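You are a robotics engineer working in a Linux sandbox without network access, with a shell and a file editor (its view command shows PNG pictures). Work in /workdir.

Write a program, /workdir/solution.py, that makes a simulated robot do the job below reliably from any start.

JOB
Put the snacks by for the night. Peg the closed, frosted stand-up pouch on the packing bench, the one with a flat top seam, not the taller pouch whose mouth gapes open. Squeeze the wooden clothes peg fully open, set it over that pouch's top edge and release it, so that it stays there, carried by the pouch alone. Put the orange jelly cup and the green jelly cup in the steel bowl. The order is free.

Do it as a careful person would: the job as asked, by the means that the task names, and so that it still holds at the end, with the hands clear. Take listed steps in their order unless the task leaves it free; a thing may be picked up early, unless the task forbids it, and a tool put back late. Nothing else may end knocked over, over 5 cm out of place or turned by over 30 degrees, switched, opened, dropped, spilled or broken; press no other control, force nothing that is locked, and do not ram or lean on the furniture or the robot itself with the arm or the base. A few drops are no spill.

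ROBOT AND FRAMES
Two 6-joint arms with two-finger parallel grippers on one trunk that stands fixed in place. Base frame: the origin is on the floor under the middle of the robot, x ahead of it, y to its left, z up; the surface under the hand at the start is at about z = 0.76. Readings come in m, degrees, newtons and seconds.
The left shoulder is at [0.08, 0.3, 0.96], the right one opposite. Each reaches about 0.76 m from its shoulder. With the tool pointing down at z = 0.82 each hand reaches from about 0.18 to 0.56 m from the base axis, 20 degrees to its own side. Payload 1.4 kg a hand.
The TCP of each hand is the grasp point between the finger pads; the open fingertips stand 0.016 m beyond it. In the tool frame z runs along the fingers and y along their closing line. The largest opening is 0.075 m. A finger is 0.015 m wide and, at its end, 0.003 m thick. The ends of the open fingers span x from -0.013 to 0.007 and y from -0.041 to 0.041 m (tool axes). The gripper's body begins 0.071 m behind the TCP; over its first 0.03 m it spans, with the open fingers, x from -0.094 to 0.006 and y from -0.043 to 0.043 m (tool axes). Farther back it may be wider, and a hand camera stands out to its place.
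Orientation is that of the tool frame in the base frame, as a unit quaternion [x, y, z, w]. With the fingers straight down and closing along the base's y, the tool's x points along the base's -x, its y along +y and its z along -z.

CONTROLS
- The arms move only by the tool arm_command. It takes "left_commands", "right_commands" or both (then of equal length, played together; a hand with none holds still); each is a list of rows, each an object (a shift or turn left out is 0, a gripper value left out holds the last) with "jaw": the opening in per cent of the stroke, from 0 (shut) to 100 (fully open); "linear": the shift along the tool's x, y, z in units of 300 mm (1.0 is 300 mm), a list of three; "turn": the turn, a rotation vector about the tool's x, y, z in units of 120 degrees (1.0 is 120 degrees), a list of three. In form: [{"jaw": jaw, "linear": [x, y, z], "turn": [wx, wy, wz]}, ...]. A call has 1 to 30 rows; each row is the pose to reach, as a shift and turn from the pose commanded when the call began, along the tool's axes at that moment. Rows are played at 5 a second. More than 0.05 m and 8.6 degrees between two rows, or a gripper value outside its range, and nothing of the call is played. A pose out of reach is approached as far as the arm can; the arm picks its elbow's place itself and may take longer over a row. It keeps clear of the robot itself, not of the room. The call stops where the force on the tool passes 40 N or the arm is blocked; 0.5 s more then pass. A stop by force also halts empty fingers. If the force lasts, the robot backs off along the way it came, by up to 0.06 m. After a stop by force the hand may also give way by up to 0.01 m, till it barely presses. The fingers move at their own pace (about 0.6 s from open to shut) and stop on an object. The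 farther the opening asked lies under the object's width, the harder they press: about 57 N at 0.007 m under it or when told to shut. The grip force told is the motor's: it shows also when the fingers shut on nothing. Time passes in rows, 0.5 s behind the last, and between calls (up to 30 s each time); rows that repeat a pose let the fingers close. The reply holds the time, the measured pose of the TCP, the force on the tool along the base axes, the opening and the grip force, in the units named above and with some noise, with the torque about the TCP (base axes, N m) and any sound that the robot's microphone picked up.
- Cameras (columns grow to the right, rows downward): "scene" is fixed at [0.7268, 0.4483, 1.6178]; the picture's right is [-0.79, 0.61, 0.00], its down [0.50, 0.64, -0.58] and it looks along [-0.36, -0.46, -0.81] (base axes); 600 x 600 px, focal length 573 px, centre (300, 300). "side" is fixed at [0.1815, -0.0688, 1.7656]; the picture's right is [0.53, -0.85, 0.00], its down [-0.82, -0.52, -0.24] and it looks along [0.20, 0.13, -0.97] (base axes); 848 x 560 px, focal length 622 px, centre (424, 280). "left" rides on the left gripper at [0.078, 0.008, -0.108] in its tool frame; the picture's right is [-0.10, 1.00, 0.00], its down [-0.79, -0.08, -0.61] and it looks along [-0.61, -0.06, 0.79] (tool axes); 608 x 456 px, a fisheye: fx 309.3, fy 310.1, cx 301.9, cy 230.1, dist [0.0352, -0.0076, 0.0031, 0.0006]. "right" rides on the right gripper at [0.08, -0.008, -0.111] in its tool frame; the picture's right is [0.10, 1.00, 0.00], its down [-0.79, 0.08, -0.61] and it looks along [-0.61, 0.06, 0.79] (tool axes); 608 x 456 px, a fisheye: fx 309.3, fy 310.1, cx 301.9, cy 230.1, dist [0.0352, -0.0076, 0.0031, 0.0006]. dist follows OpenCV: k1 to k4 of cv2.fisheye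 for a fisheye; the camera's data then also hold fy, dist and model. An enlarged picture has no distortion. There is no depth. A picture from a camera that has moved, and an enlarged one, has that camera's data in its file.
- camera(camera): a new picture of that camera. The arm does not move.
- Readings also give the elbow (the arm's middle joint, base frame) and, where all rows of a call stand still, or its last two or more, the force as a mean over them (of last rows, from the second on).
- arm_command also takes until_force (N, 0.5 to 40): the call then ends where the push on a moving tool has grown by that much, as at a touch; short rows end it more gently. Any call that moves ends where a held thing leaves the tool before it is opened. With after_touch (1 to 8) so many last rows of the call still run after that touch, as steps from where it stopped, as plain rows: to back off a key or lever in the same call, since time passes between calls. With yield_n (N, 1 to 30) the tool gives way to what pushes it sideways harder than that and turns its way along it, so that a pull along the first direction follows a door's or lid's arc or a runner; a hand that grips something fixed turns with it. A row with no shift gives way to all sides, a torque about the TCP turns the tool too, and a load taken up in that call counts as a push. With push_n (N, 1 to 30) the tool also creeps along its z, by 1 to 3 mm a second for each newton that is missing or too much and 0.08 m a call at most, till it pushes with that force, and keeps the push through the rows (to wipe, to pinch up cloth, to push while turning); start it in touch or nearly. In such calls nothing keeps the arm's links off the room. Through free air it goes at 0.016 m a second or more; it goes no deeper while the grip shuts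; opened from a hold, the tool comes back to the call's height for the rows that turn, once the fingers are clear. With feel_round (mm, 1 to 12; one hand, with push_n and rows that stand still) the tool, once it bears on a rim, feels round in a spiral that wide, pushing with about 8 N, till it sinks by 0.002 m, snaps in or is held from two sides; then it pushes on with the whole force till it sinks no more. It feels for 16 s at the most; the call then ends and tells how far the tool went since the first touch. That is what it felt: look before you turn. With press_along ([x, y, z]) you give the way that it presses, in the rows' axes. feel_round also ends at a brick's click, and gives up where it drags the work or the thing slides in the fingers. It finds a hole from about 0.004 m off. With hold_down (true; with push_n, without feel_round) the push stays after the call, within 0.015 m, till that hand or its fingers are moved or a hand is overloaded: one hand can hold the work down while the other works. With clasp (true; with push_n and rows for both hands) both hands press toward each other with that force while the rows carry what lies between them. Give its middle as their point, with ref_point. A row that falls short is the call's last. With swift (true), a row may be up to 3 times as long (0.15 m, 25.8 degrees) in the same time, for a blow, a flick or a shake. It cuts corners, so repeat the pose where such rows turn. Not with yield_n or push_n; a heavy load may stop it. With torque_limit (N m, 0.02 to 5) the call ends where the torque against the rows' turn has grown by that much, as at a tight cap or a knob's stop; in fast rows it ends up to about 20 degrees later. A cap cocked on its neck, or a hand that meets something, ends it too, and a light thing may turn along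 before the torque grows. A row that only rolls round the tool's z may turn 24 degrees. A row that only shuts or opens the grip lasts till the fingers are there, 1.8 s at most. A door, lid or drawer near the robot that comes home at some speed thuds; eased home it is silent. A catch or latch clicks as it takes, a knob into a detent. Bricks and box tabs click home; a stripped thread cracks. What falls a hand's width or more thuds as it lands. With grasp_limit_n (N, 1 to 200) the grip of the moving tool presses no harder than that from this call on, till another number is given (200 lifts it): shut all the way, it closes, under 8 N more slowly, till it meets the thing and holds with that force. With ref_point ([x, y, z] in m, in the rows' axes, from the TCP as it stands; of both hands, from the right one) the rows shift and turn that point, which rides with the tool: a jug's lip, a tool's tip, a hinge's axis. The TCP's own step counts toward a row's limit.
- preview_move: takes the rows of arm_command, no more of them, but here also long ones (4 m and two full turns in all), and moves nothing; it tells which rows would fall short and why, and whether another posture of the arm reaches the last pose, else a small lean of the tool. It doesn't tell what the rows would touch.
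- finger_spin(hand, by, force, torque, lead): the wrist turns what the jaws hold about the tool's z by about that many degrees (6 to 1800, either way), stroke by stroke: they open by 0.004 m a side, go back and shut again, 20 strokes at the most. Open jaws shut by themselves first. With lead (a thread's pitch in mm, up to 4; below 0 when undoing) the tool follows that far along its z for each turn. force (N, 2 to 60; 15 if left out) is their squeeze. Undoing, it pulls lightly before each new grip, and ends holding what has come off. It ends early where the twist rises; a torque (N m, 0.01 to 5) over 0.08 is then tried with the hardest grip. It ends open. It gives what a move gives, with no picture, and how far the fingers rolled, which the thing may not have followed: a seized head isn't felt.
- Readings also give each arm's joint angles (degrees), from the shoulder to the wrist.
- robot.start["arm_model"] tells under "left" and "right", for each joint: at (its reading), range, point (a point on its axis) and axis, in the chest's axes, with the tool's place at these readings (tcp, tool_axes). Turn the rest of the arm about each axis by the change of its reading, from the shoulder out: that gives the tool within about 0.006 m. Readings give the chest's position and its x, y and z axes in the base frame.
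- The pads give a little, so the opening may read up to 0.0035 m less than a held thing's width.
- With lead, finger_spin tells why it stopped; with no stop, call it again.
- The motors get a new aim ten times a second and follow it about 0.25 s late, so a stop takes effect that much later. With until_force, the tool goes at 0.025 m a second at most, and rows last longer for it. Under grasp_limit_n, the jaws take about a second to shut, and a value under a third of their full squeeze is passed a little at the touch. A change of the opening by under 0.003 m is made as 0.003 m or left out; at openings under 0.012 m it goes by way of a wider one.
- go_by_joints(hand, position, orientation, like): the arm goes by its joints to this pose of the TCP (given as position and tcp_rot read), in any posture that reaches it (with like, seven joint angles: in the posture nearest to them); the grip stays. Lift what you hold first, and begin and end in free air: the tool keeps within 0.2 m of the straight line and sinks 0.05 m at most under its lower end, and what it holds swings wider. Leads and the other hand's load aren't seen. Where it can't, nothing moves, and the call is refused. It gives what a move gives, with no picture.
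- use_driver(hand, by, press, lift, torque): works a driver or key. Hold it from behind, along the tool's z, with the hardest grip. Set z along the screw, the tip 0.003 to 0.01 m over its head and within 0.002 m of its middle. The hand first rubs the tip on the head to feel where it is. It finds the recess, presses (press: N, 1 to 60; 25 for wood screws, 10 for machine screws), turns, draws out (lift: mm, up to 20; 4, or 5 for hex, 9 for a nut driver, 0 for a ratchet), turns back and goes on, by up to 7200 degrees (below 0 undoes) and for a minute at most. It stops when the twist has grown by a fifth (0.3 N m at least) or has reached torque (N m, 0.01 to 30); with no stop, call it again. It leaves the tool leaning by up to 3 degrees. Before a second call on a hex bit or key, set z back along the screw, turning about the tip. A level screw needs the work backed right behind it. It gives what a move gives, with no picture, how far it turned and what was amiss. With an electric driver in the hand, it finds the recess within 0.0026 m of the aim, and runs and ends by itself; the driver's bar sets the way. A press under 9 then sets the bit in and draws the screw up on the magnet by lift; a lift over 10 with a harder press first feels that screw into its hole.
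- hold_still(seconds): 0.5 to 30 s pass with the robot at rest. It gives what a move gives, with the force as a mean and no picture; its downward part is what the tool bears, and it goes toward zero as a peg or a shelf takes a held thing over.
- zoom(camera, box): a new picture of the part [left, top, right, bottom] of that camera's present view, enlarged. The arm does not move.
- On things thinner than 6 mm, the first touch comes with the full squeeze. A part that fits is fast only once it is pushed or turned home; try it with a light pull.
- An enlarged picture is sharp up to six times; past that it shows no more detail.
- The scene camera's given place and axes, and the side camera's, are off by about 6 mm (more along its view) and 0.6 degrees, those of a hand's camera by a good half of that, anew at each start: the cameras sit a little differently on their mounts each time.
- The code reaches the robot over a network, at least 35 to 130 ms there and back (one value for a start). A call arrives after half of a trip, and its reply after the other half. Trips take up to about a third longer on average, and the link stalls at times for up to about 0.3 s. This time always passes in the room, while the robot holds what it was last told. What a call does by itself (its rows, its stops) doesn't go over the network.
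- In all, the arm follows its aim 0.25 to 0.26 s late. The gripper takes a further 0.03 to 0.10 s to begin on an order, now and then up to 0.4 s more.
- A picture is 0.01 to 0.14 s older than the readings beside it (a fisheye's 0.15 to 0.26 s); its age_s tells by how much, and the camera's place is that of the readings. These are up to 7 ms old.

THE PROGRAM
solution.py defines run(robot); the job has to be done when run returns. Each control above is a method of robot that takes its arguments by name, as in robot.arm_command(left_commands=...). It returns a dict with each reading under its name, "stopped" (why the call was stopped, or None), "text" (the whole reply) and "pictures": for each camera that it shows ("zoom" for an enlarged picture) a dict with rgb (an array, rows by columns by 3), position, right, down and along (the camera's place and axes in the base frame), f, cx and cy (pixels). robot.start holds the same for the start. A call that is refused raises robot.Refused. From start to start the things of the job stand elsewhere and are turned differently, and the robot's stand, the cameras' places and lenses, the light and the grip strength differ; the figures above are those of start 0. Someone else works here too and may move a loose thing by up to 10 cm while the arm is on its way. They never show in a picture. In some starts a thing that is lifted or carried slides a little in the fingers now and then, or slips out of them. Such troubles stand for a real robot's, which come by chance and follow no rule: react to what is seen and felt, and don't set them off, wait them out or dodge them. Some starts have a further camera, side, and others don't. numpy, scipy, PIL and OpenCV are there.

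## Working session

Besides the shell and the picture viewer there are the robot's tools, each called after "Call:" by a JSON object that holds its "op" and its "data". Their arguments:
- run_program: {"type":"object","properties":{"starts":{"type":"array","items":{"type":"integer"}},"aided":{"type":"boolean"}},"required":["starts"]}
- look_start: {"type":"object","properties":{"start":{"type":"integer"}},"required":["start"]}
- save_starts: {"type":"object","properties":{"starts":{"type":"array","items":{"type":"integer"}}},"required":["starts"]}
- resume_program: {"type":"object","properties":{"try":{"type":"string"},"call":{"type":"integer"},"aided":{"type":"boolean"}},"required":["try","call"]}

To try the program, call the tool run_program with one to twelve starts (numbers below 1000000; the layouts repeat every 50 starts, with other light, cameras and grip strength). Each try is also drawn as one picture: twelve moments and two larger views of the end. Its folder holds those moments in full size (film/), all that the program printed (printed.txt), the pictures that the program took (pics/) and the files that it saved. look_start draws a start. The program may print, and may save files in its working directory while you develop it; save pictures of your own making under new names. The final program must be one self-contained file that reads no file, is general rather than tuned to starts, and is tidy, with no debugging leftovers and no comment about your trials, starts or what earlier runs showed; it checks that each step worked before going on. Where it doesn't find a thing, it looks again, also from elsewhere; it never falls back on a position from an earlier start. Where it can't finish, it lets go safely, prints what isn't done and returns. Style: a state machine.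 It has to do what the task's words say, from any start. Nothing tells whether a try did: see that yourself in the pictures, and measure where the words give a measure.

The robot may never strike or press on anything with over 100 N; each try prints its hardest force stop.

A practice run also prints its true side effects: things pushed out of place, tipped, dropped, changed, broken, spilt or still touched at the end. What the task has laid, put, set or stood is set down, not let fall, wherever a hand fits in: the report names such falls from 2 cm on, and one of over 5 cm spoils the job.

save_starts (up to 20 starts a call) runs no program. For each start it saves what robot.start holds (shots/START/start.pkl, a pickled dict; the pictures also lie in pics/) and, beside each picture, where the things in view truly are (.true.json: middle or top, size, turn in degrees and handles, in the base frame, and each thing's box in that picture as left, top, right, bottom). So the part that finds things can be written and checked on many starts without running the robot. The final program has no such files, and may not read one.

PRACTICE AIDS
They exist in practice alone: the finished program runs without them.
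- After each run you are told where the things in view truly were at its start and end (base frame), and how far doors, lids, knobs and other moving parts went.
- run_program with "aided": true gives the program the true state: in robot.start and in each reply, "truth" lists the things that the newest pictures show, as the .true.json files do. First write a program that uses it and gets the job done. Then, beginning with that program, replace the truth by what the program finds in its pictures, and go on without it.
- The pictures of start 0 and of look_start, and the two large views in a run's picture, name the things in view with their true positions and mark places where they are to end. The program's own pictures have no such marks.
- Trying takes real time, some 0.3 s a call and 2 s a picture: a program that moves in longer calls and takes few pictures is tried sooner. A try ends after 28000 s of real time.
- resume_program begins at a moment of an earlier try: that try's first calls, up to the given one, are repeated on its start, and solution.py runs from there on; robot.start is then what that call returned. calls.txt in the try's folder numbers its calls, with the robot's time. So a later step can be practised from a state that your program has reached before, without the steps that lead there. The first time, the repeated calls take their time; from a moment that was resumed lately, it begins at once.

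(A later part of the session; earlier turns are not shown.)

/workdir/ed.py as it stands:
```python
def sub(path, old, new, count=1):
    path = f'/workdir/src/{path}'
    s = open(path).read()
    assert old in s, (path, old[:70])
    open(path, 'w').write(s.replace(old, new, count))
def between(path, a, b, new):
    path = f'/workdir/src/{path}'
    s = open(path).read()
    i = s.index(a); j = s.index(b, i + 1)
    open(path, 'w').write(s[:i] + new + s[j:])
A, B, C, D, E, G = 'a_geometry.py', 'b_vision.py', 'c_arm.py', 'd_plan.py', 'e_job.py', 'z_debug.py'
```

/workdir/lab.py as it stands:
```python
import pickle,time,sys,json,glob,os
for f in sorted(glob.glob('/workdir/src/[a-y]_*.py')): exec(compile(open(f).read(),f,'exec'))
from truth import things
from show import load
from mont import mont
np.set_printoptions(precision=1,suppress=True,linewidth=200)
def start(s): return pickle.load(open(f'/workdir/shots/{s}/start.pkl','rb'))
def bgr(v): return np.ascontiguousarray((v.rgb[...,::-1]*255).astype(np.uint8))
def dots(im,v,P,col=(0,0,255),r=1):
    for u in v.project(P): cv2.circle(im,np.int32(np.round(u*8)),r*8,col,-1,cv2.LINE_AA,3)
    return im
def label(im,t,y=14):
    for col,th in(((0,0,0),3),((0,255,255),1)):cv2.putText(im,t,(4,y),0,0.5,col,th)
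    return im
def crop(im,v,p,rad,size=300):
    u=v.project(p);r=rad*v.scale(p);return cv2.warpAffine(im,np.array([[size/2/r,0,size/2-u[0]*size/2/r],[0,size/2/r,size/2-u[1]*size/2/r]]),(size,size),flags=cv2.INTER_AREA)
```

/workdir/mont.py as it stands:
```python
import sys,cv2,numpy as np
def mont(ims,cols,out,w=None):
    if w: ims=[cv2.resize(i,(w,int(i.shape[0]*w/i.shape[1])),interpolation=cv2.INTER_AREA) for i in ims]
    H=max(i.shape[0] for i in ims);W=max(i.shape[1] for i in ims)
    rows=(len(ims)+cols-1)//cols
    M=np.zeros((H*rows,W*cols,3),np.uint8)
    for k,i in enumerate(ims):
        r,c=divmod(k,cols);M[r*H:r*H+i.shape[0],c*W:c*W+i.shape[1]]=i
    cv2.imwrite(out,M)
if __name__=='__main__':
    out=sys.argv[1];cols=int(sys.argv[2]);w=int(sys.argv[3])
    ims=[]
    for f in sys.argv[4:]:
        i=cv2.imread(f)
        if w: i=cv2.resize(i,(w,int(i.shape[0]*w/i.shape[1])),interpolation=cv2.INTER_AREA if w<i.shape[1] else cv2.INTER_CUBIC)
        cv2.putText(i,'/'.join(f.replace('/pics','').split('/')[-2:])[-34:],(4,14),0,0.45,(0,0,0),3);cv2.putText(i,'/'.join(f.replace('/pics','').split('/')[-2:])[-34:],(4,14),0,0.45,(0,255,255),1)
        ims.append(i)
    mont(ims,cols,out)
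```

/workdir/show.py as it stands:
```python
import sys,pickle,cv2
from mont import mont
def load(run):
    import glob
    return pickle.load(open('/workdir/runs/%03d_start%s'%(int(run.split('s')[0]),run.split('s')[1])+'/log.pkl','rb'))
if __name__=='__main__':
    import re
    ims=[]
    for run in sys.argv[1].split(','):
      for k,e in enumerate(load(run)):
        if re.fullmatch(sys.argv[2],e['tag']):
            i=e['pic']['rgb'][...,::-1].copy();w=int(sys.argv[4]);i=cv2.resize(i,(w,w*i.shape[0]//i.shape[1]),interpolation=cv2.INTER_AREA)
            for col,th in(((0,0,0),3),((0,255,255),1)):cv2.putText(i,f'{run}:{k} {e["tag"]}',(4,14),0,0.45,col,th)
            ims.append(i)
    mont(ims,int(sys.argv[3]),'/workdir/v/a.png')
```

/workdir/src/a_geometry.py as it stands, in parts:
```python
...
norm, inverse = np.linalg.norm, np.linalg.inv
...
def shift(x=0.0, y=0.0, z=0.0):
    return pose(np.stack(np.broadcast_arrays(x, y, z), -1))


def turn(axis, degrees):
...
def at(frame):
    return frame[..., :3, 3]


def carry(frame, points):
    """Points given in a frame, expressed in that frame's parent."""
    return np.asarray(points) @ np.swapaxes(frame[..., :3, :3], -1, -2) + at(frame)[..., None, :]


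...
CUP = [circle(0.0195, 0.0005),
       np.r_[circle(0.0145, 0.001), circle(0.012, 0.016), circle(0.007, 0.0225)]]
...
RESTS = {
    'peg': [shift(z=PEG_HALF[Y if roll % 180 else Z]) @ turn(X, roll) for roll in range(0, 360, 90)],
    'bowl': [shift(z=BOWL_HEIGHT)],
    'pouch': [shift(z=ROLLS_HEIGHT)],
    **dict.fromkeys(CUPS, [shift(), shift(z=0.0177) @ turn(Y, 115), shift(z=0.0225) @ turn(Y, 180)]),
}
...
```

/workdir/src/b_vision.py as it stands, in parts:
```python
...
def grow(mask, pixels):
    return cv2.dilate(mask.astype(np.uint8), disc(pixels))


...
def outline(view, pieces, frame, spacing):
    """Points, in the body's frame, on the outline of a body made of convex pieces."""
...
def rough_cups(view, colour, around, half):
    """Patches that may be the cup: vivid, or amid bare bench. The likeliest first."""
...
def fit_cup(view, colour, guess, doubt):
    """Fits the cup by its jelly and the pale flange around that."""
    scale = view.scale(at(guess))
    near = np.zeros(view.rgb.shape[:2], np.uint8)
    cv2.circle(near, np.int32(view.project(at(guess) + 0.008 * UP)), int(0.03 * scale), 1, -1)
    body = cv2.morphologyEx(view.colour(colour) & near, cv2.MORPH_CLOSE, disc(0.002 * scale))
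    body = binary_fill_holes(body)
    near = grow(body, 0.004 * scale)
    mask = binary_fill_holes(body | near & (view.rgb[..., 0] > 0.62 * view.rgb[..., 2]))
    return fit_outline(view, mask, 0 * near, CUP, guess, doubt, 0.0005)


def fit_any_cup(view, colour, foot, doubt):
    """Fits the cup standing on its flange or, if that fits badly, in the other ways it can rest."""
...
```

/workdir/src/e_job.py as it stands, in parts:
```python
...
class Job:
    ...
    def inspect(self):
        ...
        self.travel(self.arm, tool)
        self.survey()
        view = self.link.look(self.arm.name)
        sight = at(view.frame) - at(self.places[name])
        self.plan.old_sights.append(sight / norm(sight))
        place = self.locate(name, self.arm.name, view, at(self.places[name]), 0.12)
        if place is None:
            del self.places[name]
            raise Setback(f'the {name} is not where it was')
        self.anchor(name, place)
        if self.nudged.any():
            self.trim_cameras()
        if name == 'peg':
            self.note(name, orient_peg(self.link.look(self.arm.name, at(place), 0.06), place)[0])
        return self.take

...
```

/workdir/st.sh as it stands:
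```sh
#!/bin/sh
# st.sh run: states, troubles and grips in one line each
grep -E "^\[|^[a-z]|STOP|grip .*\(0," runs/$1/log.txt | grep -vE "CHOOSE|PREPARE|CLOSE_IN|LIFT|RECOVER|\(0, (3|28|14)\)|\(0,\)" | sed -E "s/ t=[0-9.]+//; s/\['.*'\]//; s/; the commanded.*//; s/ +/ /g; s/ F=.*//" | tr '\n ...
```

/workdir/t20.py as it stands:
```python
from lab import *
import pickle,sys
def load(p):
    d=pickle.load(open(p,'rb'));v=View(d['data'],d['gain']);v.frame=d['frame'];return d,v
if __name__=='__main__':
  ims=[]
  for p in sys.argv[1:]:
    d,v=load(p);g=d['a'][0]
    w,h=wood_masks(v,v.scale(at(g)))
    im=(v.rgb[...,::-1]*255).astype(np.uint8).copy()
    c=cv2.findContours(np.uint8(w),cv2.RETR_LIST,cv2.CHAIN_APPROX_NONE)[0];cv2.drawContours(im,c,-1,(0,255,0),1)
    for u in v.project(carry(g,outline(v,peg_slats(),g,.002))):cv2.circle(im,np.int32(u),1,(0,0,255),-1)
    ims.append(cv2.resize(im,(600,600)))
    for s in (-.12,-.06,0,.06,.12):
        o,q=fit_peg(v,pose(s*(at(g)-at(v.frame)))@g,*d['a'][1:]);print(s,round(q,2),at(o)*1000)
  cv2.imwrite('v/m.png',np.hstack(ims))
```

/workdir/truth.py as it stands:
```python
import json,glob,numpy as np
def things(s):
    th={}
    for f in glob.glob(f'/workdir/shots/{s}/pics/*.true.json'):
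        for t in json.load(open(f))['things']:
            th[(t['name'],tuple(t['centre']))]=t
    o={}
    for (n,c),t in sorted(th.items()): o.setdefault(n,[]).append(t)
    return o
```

```bash
cd /workdir; for s in 650 653 658 660; do ./st.sh 114_start$s | sed -E 's/(green|orange) cup/cup/g; s/ is not where it was/ ?/g; s/INSPECT/I/g; s/ (left|right)\|/|/g' | cut -c1-700; done; grep -hE "(left|right) (green|orange) q.*ttilt [1-9][0-9]" runs/114_start6*/log.txt | sed -E 's/.*ttilt ([0-9]+).*/\1/' | sort -n | uniq -c | tr '\n' ' '; ls runs/114_start660 | grep -E "(left|right)_orange" | tr '\n' ' ' | sed 's/_orange//g; s/.jpg//g; s/fit//g' | cut -c1-1500
```

```text
no side|[9] I None|[17] TAKE| [27] grip right (0, 18) -> 0.0273|[40] I|[47] TAKE| [57] grip right (0, 18) -> 0.0265|[58] PUT_IN_BOWL|[84] I|[91] TAKE| [101] grip left (0, 18) -> 0.0261|[115] SEARCH|[161] SEARCH|[205] SEARCH|[245] GIVE_UP|
no side|[9] I None|[17] TAKE| [26] grip right (0, 18) -> 0.0272|[38] I|[46] TAKE| [56] grip right (0, 18) -> 0.0337|[57] PUT_IN_BOWL|[81] I|[88] TAKE| [98] grip right (0, 18) -> 0.0265|[110] SEARCH|[157] SEARCH|[203] SEARCH|[247] GIVE_UP|
no side|[9] I None|[17] TAKE|take: the cup ?|[26] I|[34] TAKE| [44] grip right (0, 18) -> 0.0269|[57] I|[65] TAKE| [75] grip right (0, 18) -> 0.0269|[76] PUT_IN_BOWL|[99] I|[106] TAKE| [116] grip right (0, 18) -> 0.0268|[128] I|inspect: the cup ?|[136] SEARCH|[149] I|inspect: the cup ?|[161] I|inspect: the cup ?|[171] SEARCH|[184] I|inspect: the cup ?|[196] I|inspect: the cup ?|[206] I|[211] TAKE|take: no hand can get at the cup|[215] I|inspect: the cup ?|[226] SEARCH|[239] I|inspect: the cup ?|[249] SEARCH|[256] I|inspect: the cup ?|[268] I|inspect: the cup ?|[276] SEARCH|[283] I|inspect: the cup ?|[294] SEARCH|[307] I|inspect: the cup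 ?|[317] SEARCH|[350] I|inspect: the cup ?|[362] I|inspe
no side|[9] I None|[17] TAKE| [29] grip right (0, 18) -> 0.027|[41] I|[49] TAKE| [59] grip right (0, 18) -> 0.027|[60] PUT_IN_BOWL|[83] I|[90] TAKE| [100] grip left (0, 18) -> 0.0263|[111] I|inspect: the cup ?|[122] I|[129] TAKE|take: the cup ?|[137] I|inspect: the cup ?|[148] I|inspect: the cup ?|[159] I|inspect: the cup ?|[170] I|[177] TAKE|take: the cup ?|[185] I|inspect: the cup ?|[196] I|[203] TAKE|take: the cup ?|[211] I|inspect: the cup ?|[222] I|[229] TAKE|take: the cup ?|[237] I|inspect: the cup ?|[248] I|inspect: the cup ?|[259] I|[266] TAKE|take: the cup ?|[275] I|[282] TAKE|take: the cup ?|[290] I|inspect: the cup ?|[303] I|inspect: the cup ?|[314] I|inspect: the cup ?|[325] I|[3
    119 109      30 130 064_left_0.91 065_left_1.00 066_left_1.00 067_left_1.00 068_left_1.00 069_left_1.00 070_left_1.00 071_left_1.00 072_left_1.00 073_left_1.00 074_left_1.00 075_left_1.00 128_left_0.64 129_left_0.71 130_left_0.67 131_left_0.67 132_left_0.66 133_left_0.63 134_left_0.65 135_left_0.65 136_left_0.68 137_left_0.66 138_left_0.00 139_left_0.00 244_left_0.63 245_left_0.59 246_left_0.68 247_left_0.63 248_left_0.61 249_left_0.59 250_left_0.60 251_left_0.64 252_left_0.69 253_left_0.69 254_left_0.26 255_left_0.00 308_left_0.78 309_left_0.79 310_left_0.63 311_left_0.76 312_left_0.48 313_left_0.59 314_left_0.69 315_left_0.48 316_left_0.72 317_left_0.72 318_left_0.00 319_left_0.00 372_left_0.80 373_left_0.70 374_left_0.62 375_left_0.62 376_left_0.78 377_left_0.61 378_left_0.61 379_left_0.78 380_left_0.80 381_left_0.80 382_left_0.00 383_left_0.00 462_left_0.52 463_left_0.48 464_left_0.60 465_left_0.61 466_left_0.59 467_left_0.57 468_left_0.63 469_left_0.66 470_left_0.70 471_left_0.64 472_left_0.00 473_left_0.00 500_left_0.70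 501_left_0.73 502_left_0.49 503_left_0.66 504_left_0.63 505_left_0.62 506_left_0.61 507_left_0.62 508_left_0.80 509_left_0.80 510_left_0.00 511_left_0.00 616_left_0.64 617_left_0.65 618_left_0.63 619_left_0.62 620_left_0.59 621_left_0.60 622_left_0.60 623_left_0.63 624_left_0.64 625_left_0.68 626_left_0.63 627_left_0.00 628_left_0.72 629_left_0.08 630_left_0.53 631_left_0.67 632_left_0.83 633_left_0.70 634_left_0.77 635_left_0.66 636_left_0.67 637_left_0.80 638_left_0.83 63
```

```bash
cd /workdir && cat > t79.py <<'EOF'
from lab import *
import t20,re
seen=set();L=[]
for p in sorted(glob.glob('runs/114_*/fit*.pkl')):
    d=pickle.load(open(p,'rb'))
    if d['f']!='fit_cup' or not d['truth']: continue
    g=d['a'][1];t=min(d['truth'],key=lambda t:norm(np.array(t['centre'])-at(g)))
    if norm((np.array(t['centre'])-at(g))[:2])>.04 or t['tilt']<30 or t['centre'][2]>.79: continue
    key=d['data']['rgb'][::9,::9].tobytes()
    if key in seen: continue
    seen.add(key);L.append((p,t))
pickle.dump(L,open('tipped.pkl','wb'));print(len(L),L[0][1])
hand=[x for x in L if pickle.load(open(x[0],'rb'))['tool'] is not None];fixed=[x for x in L if x not in hand]
ims=[]
for p,t in hand[::max(len(hand)//14,1)][:14]+fixed[::max(len(fixed)//7,1)][:7]:
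    d,v=t20.load(p);o=d['out'][0]
    ims.append(label(crop(bgr(v),v,at(o)+[0,0,.005],.035,230),f"{p[14:17]} {p[-7:-4]} {t['tilt']}"))
while len(ims)%7: ims.append(0*ims[0])
cv2.imwrite('v/m.jpg',np.vstack([np.hstack(ims[i:i+7]) for i in range(0,len(ims),7)]));print(len(hand),len(fixed))
EOF
python3 t79.py
```

```text
68 {'name': 'jelly cup', 'centre': [0.278, -0.111, 0.772], 'size': [0.035, 0.035, 0.023], 'yaw': 113.0, 'tilt': 100, 'foot_top_z': [0.751, 0.794]}
19 49
```

View /workdir/v/m.jpg

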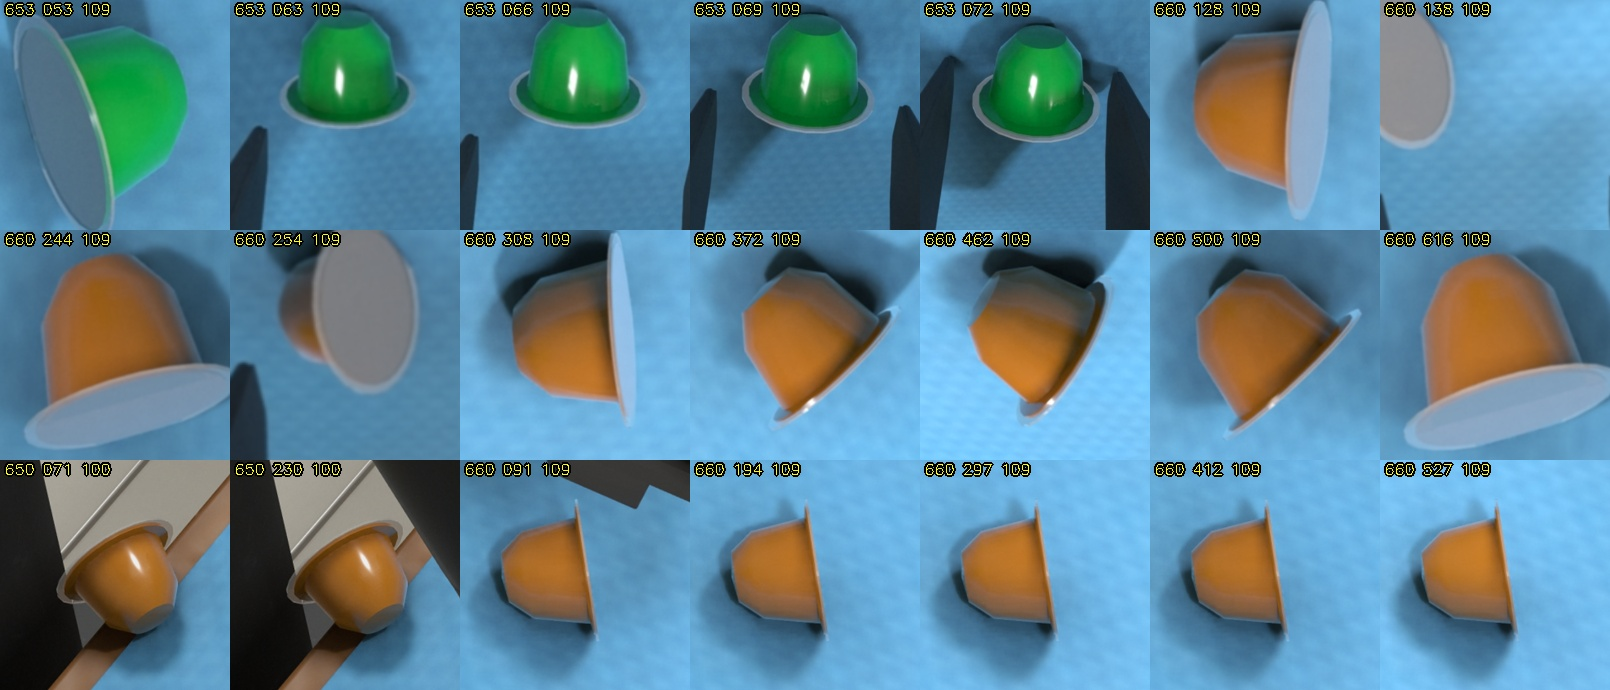

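```bash
cd /workdir && grep -E "RELEASE end|DROP|into_bowl" runs/114_start660/log.txt runs/114_start653/log.txt | cut -c15-190; cat > p1.py <<'EOF'
from ed import *
sub(B, """    near = grow(body, 0.004 * scale)
""", """    if guess[Z, Z] > 0.7:  # else more of the flange may show
        near = grow(body, 0.004 * scale)
""")
sub(A, "shift(z=0.0177) @ turn(Y, 115)", "shift(z=0.0183) @ turn(Y, 112)")
EOF
python3 p1.py; cat > t80.py <<'EOF'
from lab import *
import t20
L=pickle.load(open('tipped.pkl','rb'))
hand=[x for x in L if pickle.load(open(x[0],'rb'))['tool'] is not None];fixed=[x for x in L if x not in hand]
ims=[];seen=set();F=[]
for p,t in fixed:
    d,v=t20.load(p);k=(p[:17],tuple(at(v.frame).round(1)))
    if k not in seen: F.append((p,t));seen.add(k)
for p,t in hand[:19]+F[:5]:
    d,v=t20.load(p);name,g,doubt=d['a']
    r=rough_cups(v,name,at(g),.06)
    if r: o,q=fit_any_cup(v,name,r[0],(0.01,0.01,0.012,3,3,5) if d['tool'] is not None else (.01,.01,.002,.6,.6,5))
    else: o,q=g,-1
    im=dots(bgr(v),v,carry(o,outline(v,CUP,o,.002)),r=2)
    ims.append(label(crop(im,v,at(o)+[0,0,.005],.04,200),f"{p[14:17]} {p[-7:-4]} q{q:.2f} {np.degrees(np.arccos(o[2,2])):.0f}"))
while len(ims)%8: ims.append(0*ims[0])
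cv2.imwrite('v/m.jpg',np.vstack([np.hstack(ims[i:i+8]) for i in range(0,len(ims),8)]))
EOF
python3 t80.py; grep -E "orange q" runs/114_start653/log.txt | tail -4 | cut -c1-150
```

```text
660/log.txt:  [30] DROP options 17
660/log.txt:  [60] into_bowl right -2.11
660/log.txt:  [63] into_bowl right -2.09
660/log.txt:  RELEASE end 70 plan [-11.2  13.8 -67.3] read [-11.1  14.2 -67.5] bowltilt 0 moved [0. 0. 0.] true [-16.  12. -62.] wallgap 31.7 cuptilt 10
660/log.txt:  [101] DROP options 94
653/log.txt:  [27] DROP options 45
653/log.txt:  [57] into_bowl right -4.99
653/log.txt:  [61] into_bowl right -4.63
653/log.txt:  RELEASE end 68 plan [-18.9  28.9 -69. ] read [-19.   29.4 -69.3] bowltilt 0 moved [0. 0. 0.] true [-26.  27. -68.] wallgap 19.0 cuptilt 124
653/log.txt:  [99] DROP options 142
  [244] #398 scene orange q=0.46 at [797.1  64.9 775.8] err [133.1 231.9   9.8] yaw 161.2 ttilt 109
  [244] #399 scene orange q=0.44 at [794.8  68.  779.7] err [130.8 235.   13.7] yaw -154.6 ttilt 109
  [244] #400 scene orange q=0.47 at [791.9  69.6 778.7] err [127.9 236.6  12.7] yaw -110.2 ttilt 109
  [244] #401 scene orange q=0.36 at [800.5  67.8 780.9] err [136.5 234.8  14.9] yaw -46.9 ttilt 109
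```

View /workdir/v/m.jpg

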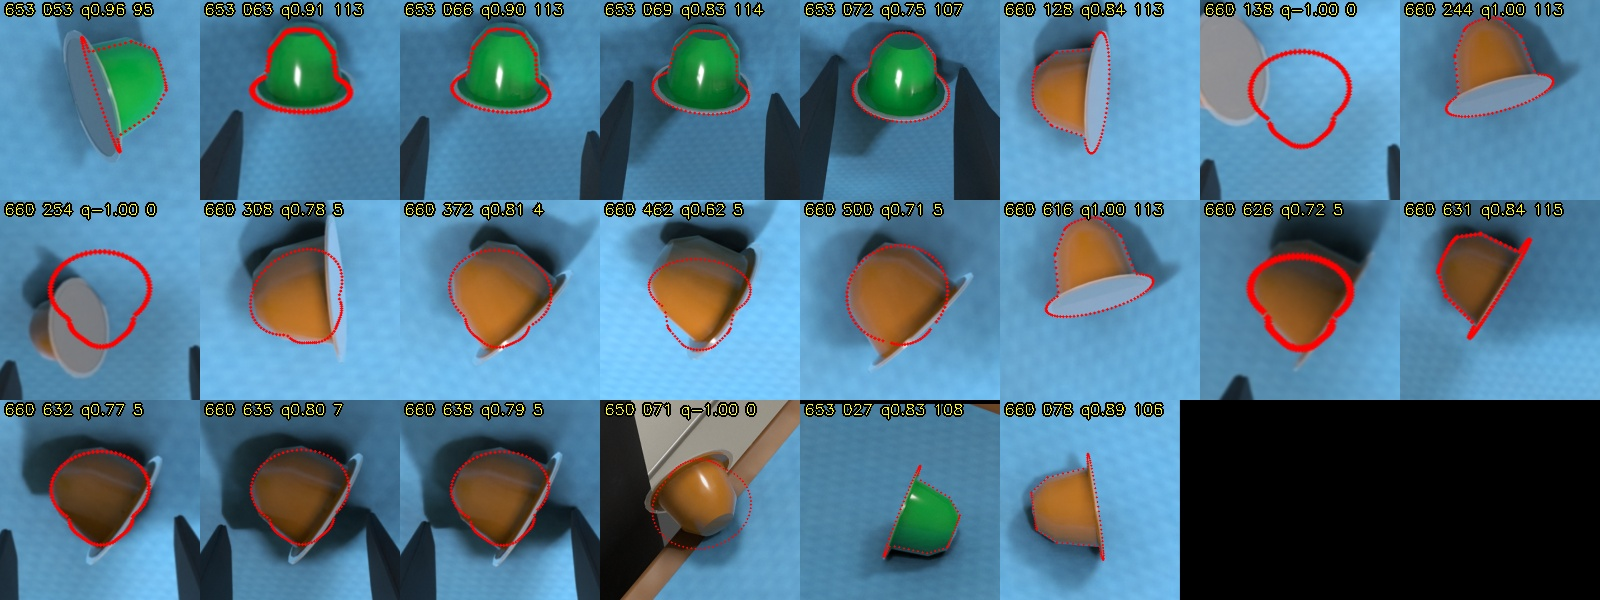

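```bash
cd /workdir && cat > t81.py <<'EOF'
from lab import *
import t20
def both(v,name,foot,doubt):
    up,lying,inv=RESTS[name]
    q0=fit_cup(v,name,foot@up,doubt)[1]
    q1=max(fit_cup(v,name,g,np.r_[doubt[:3],10,3,10])[1] for g in foot@turn(Z,np.arange(0,360,45))@lying)
    return f'{q0:.2f}/{q1:.2f}'
def go(p):
    d,v=t20.load(p);name,g,doubt=d['a'];r=rough_cups(v,name,at(g),.06)
    return both(v,name,r[0],(0.01,0.01,0.012,3,3,5) if d['tool'] is not None else (.01,.01,.002,.6,.6,5)) if r else '-'
if sys.argv[1]=='0':
    L=pickle.load(open('tipped.pkl','rb'))
    print('tipped',*[go(p) for p,t in L if pickle.load(open(p,'rb'))['tool'] is not None])
else:
    out=[]
    for p in sorted(glob.glob('runs/1[01]*/fit*_[lr]*_[go]*_0.[5-8]*.jpg')):
        k=p[:p.index('/fit')+7]+'.pkl'
        if '114_' in p or not os.path.exists(k): continue
        d=pickle.load(open(k,'rb'))
        if d['a'][2][2]!=0.012 or d['a'][1][2,2]<.99 or not d['truth']: continue
        if min(norm((np.array(t['centre'])-at(d['out'][0]))[:2]) for t in d['truth'])>.04: continue
        out.append(go(k))
        if len(out)>40: break
    print('upright',*out)
EOF
export OMP_NUM_THREADS=1; python3 t81.py 0 & python3 t81.py 1; wait; ls runs/114_start653/pics | sed -n '1,400p' | grep -E "^1[0-5][0-9].*(left|right|scene).png" | tr '\n' ' '
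```

```text
upright 0.84/0.94 0.85/0.92 0.86/0.54 0.88/0.91 0.89/1.00 0.89/0.92 - 0.49/0.65 0.87/0.93 0.84/0.95 0.87/0.90 0.89/0.92 0.91/1.00 0.89/0.81 0.88/1.00 0.88/0.89
tipped 0.69/0.96 0.74/0.91 0.60/0.90 0.41/0.83 0.59/0.75 0.64/0.84 - 0.63/1.00 - 0.78/0.79 0.81/0.81 0.62/0.75 0.71/0.83 0.64/1.00 0.72/0.83 0.68/0.84 0.77/0.78 0.80/0.77 0.79/0.80
101_right.png 126_scene.png 132_scene.png 136_right.png 140_scene.png 144_right.png 149_scene.png 153_left.png 156_scene.png 
```

```bash
cd /workdir && ls && cat todo.txt drop.txt noside.txt 2>/dev/null; cat build.sh; wc -l src/*.py
```

```text
__pycache__
build.sh
dev.py
drop.txt
e1.py
e10.py
e11.py
e12.py
e13.py
e14.py
e15.py
e16.py
e17.py
e18.py
e19.py
e2.py
e3.py
e4.py
e5.py
e6.py
e7.py
e8.py
e9.py
ed.py
exp.sh
exp_head.py
expo.pkl
fits.pkl
hovers.pkl
kin.py
lab.py
lg.sh
lint.py
lying.pkl
mode.txt
mont.py
mouth.py
noside.txt
o1.txt
o2.txt
orient.pkl
orient2.pkl
orient3.pkl
p1.py
pics
rings.pkl
runs
shots
show.py
solution.py
src
src_old1
src_old2
src_old3
src_old4
src_old5
st.sh
start0
strip.py
t1.py
t10.py
t11.py
t12.py
t13.py
t14.py
t15.py
t16.py
t17.py
t18.py
t19.py
t2.py
t20.py
t21.py
t22.py
t23.py
t24.py
t25.py
t26.py
t27.py
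t28.py
t29.py
t3.py
t30.py
t31.py
t32.py
t33.py
t34.py
t35.py
t36.py
t4.py
t40.py
t41.py
t42.py
t43.py
t44.py
t45.py
t46.py
t47.py
t48.py
t49.py
t5.py
t50.py
t51.py
t52.py
t53.py
t54.py
t55.py
t56.py
t57.py
t58.py
t59.py
t6.py
t60.py
t61.py
t62.py
t63.py
t64.py
t65.py
t66.py
t67.py
t68.py
t69.py
t7.py
t70.py
t71.py
t72.py
t73.py
t74.py
t75.py
t76.py
t77.py
t78.py
t79.py
t8.py
t80.py
t81.py
t9.py
tipped.pkl
todo.txt
truth.py
v
x_rel.py
x_slip.py
x_stroke.py
green cup,orange cup
half
#!/bin/sh
cd /workdir
if [ "$1" = final ]; then cat src/[a-y]_*.py > solution.py; else cat src/*.py > solution.py; fi
python3 -c "import ast;ast.parse(open('solution.py').read())" && wc -l solution.py
  136 src/a_geometry.py
  461 src/b_vision.py
  235 src/c_arm.py
  294 src/d_plan.py
  654 src/e_job.py
  152 src/z_debug.py
 1932 total
```

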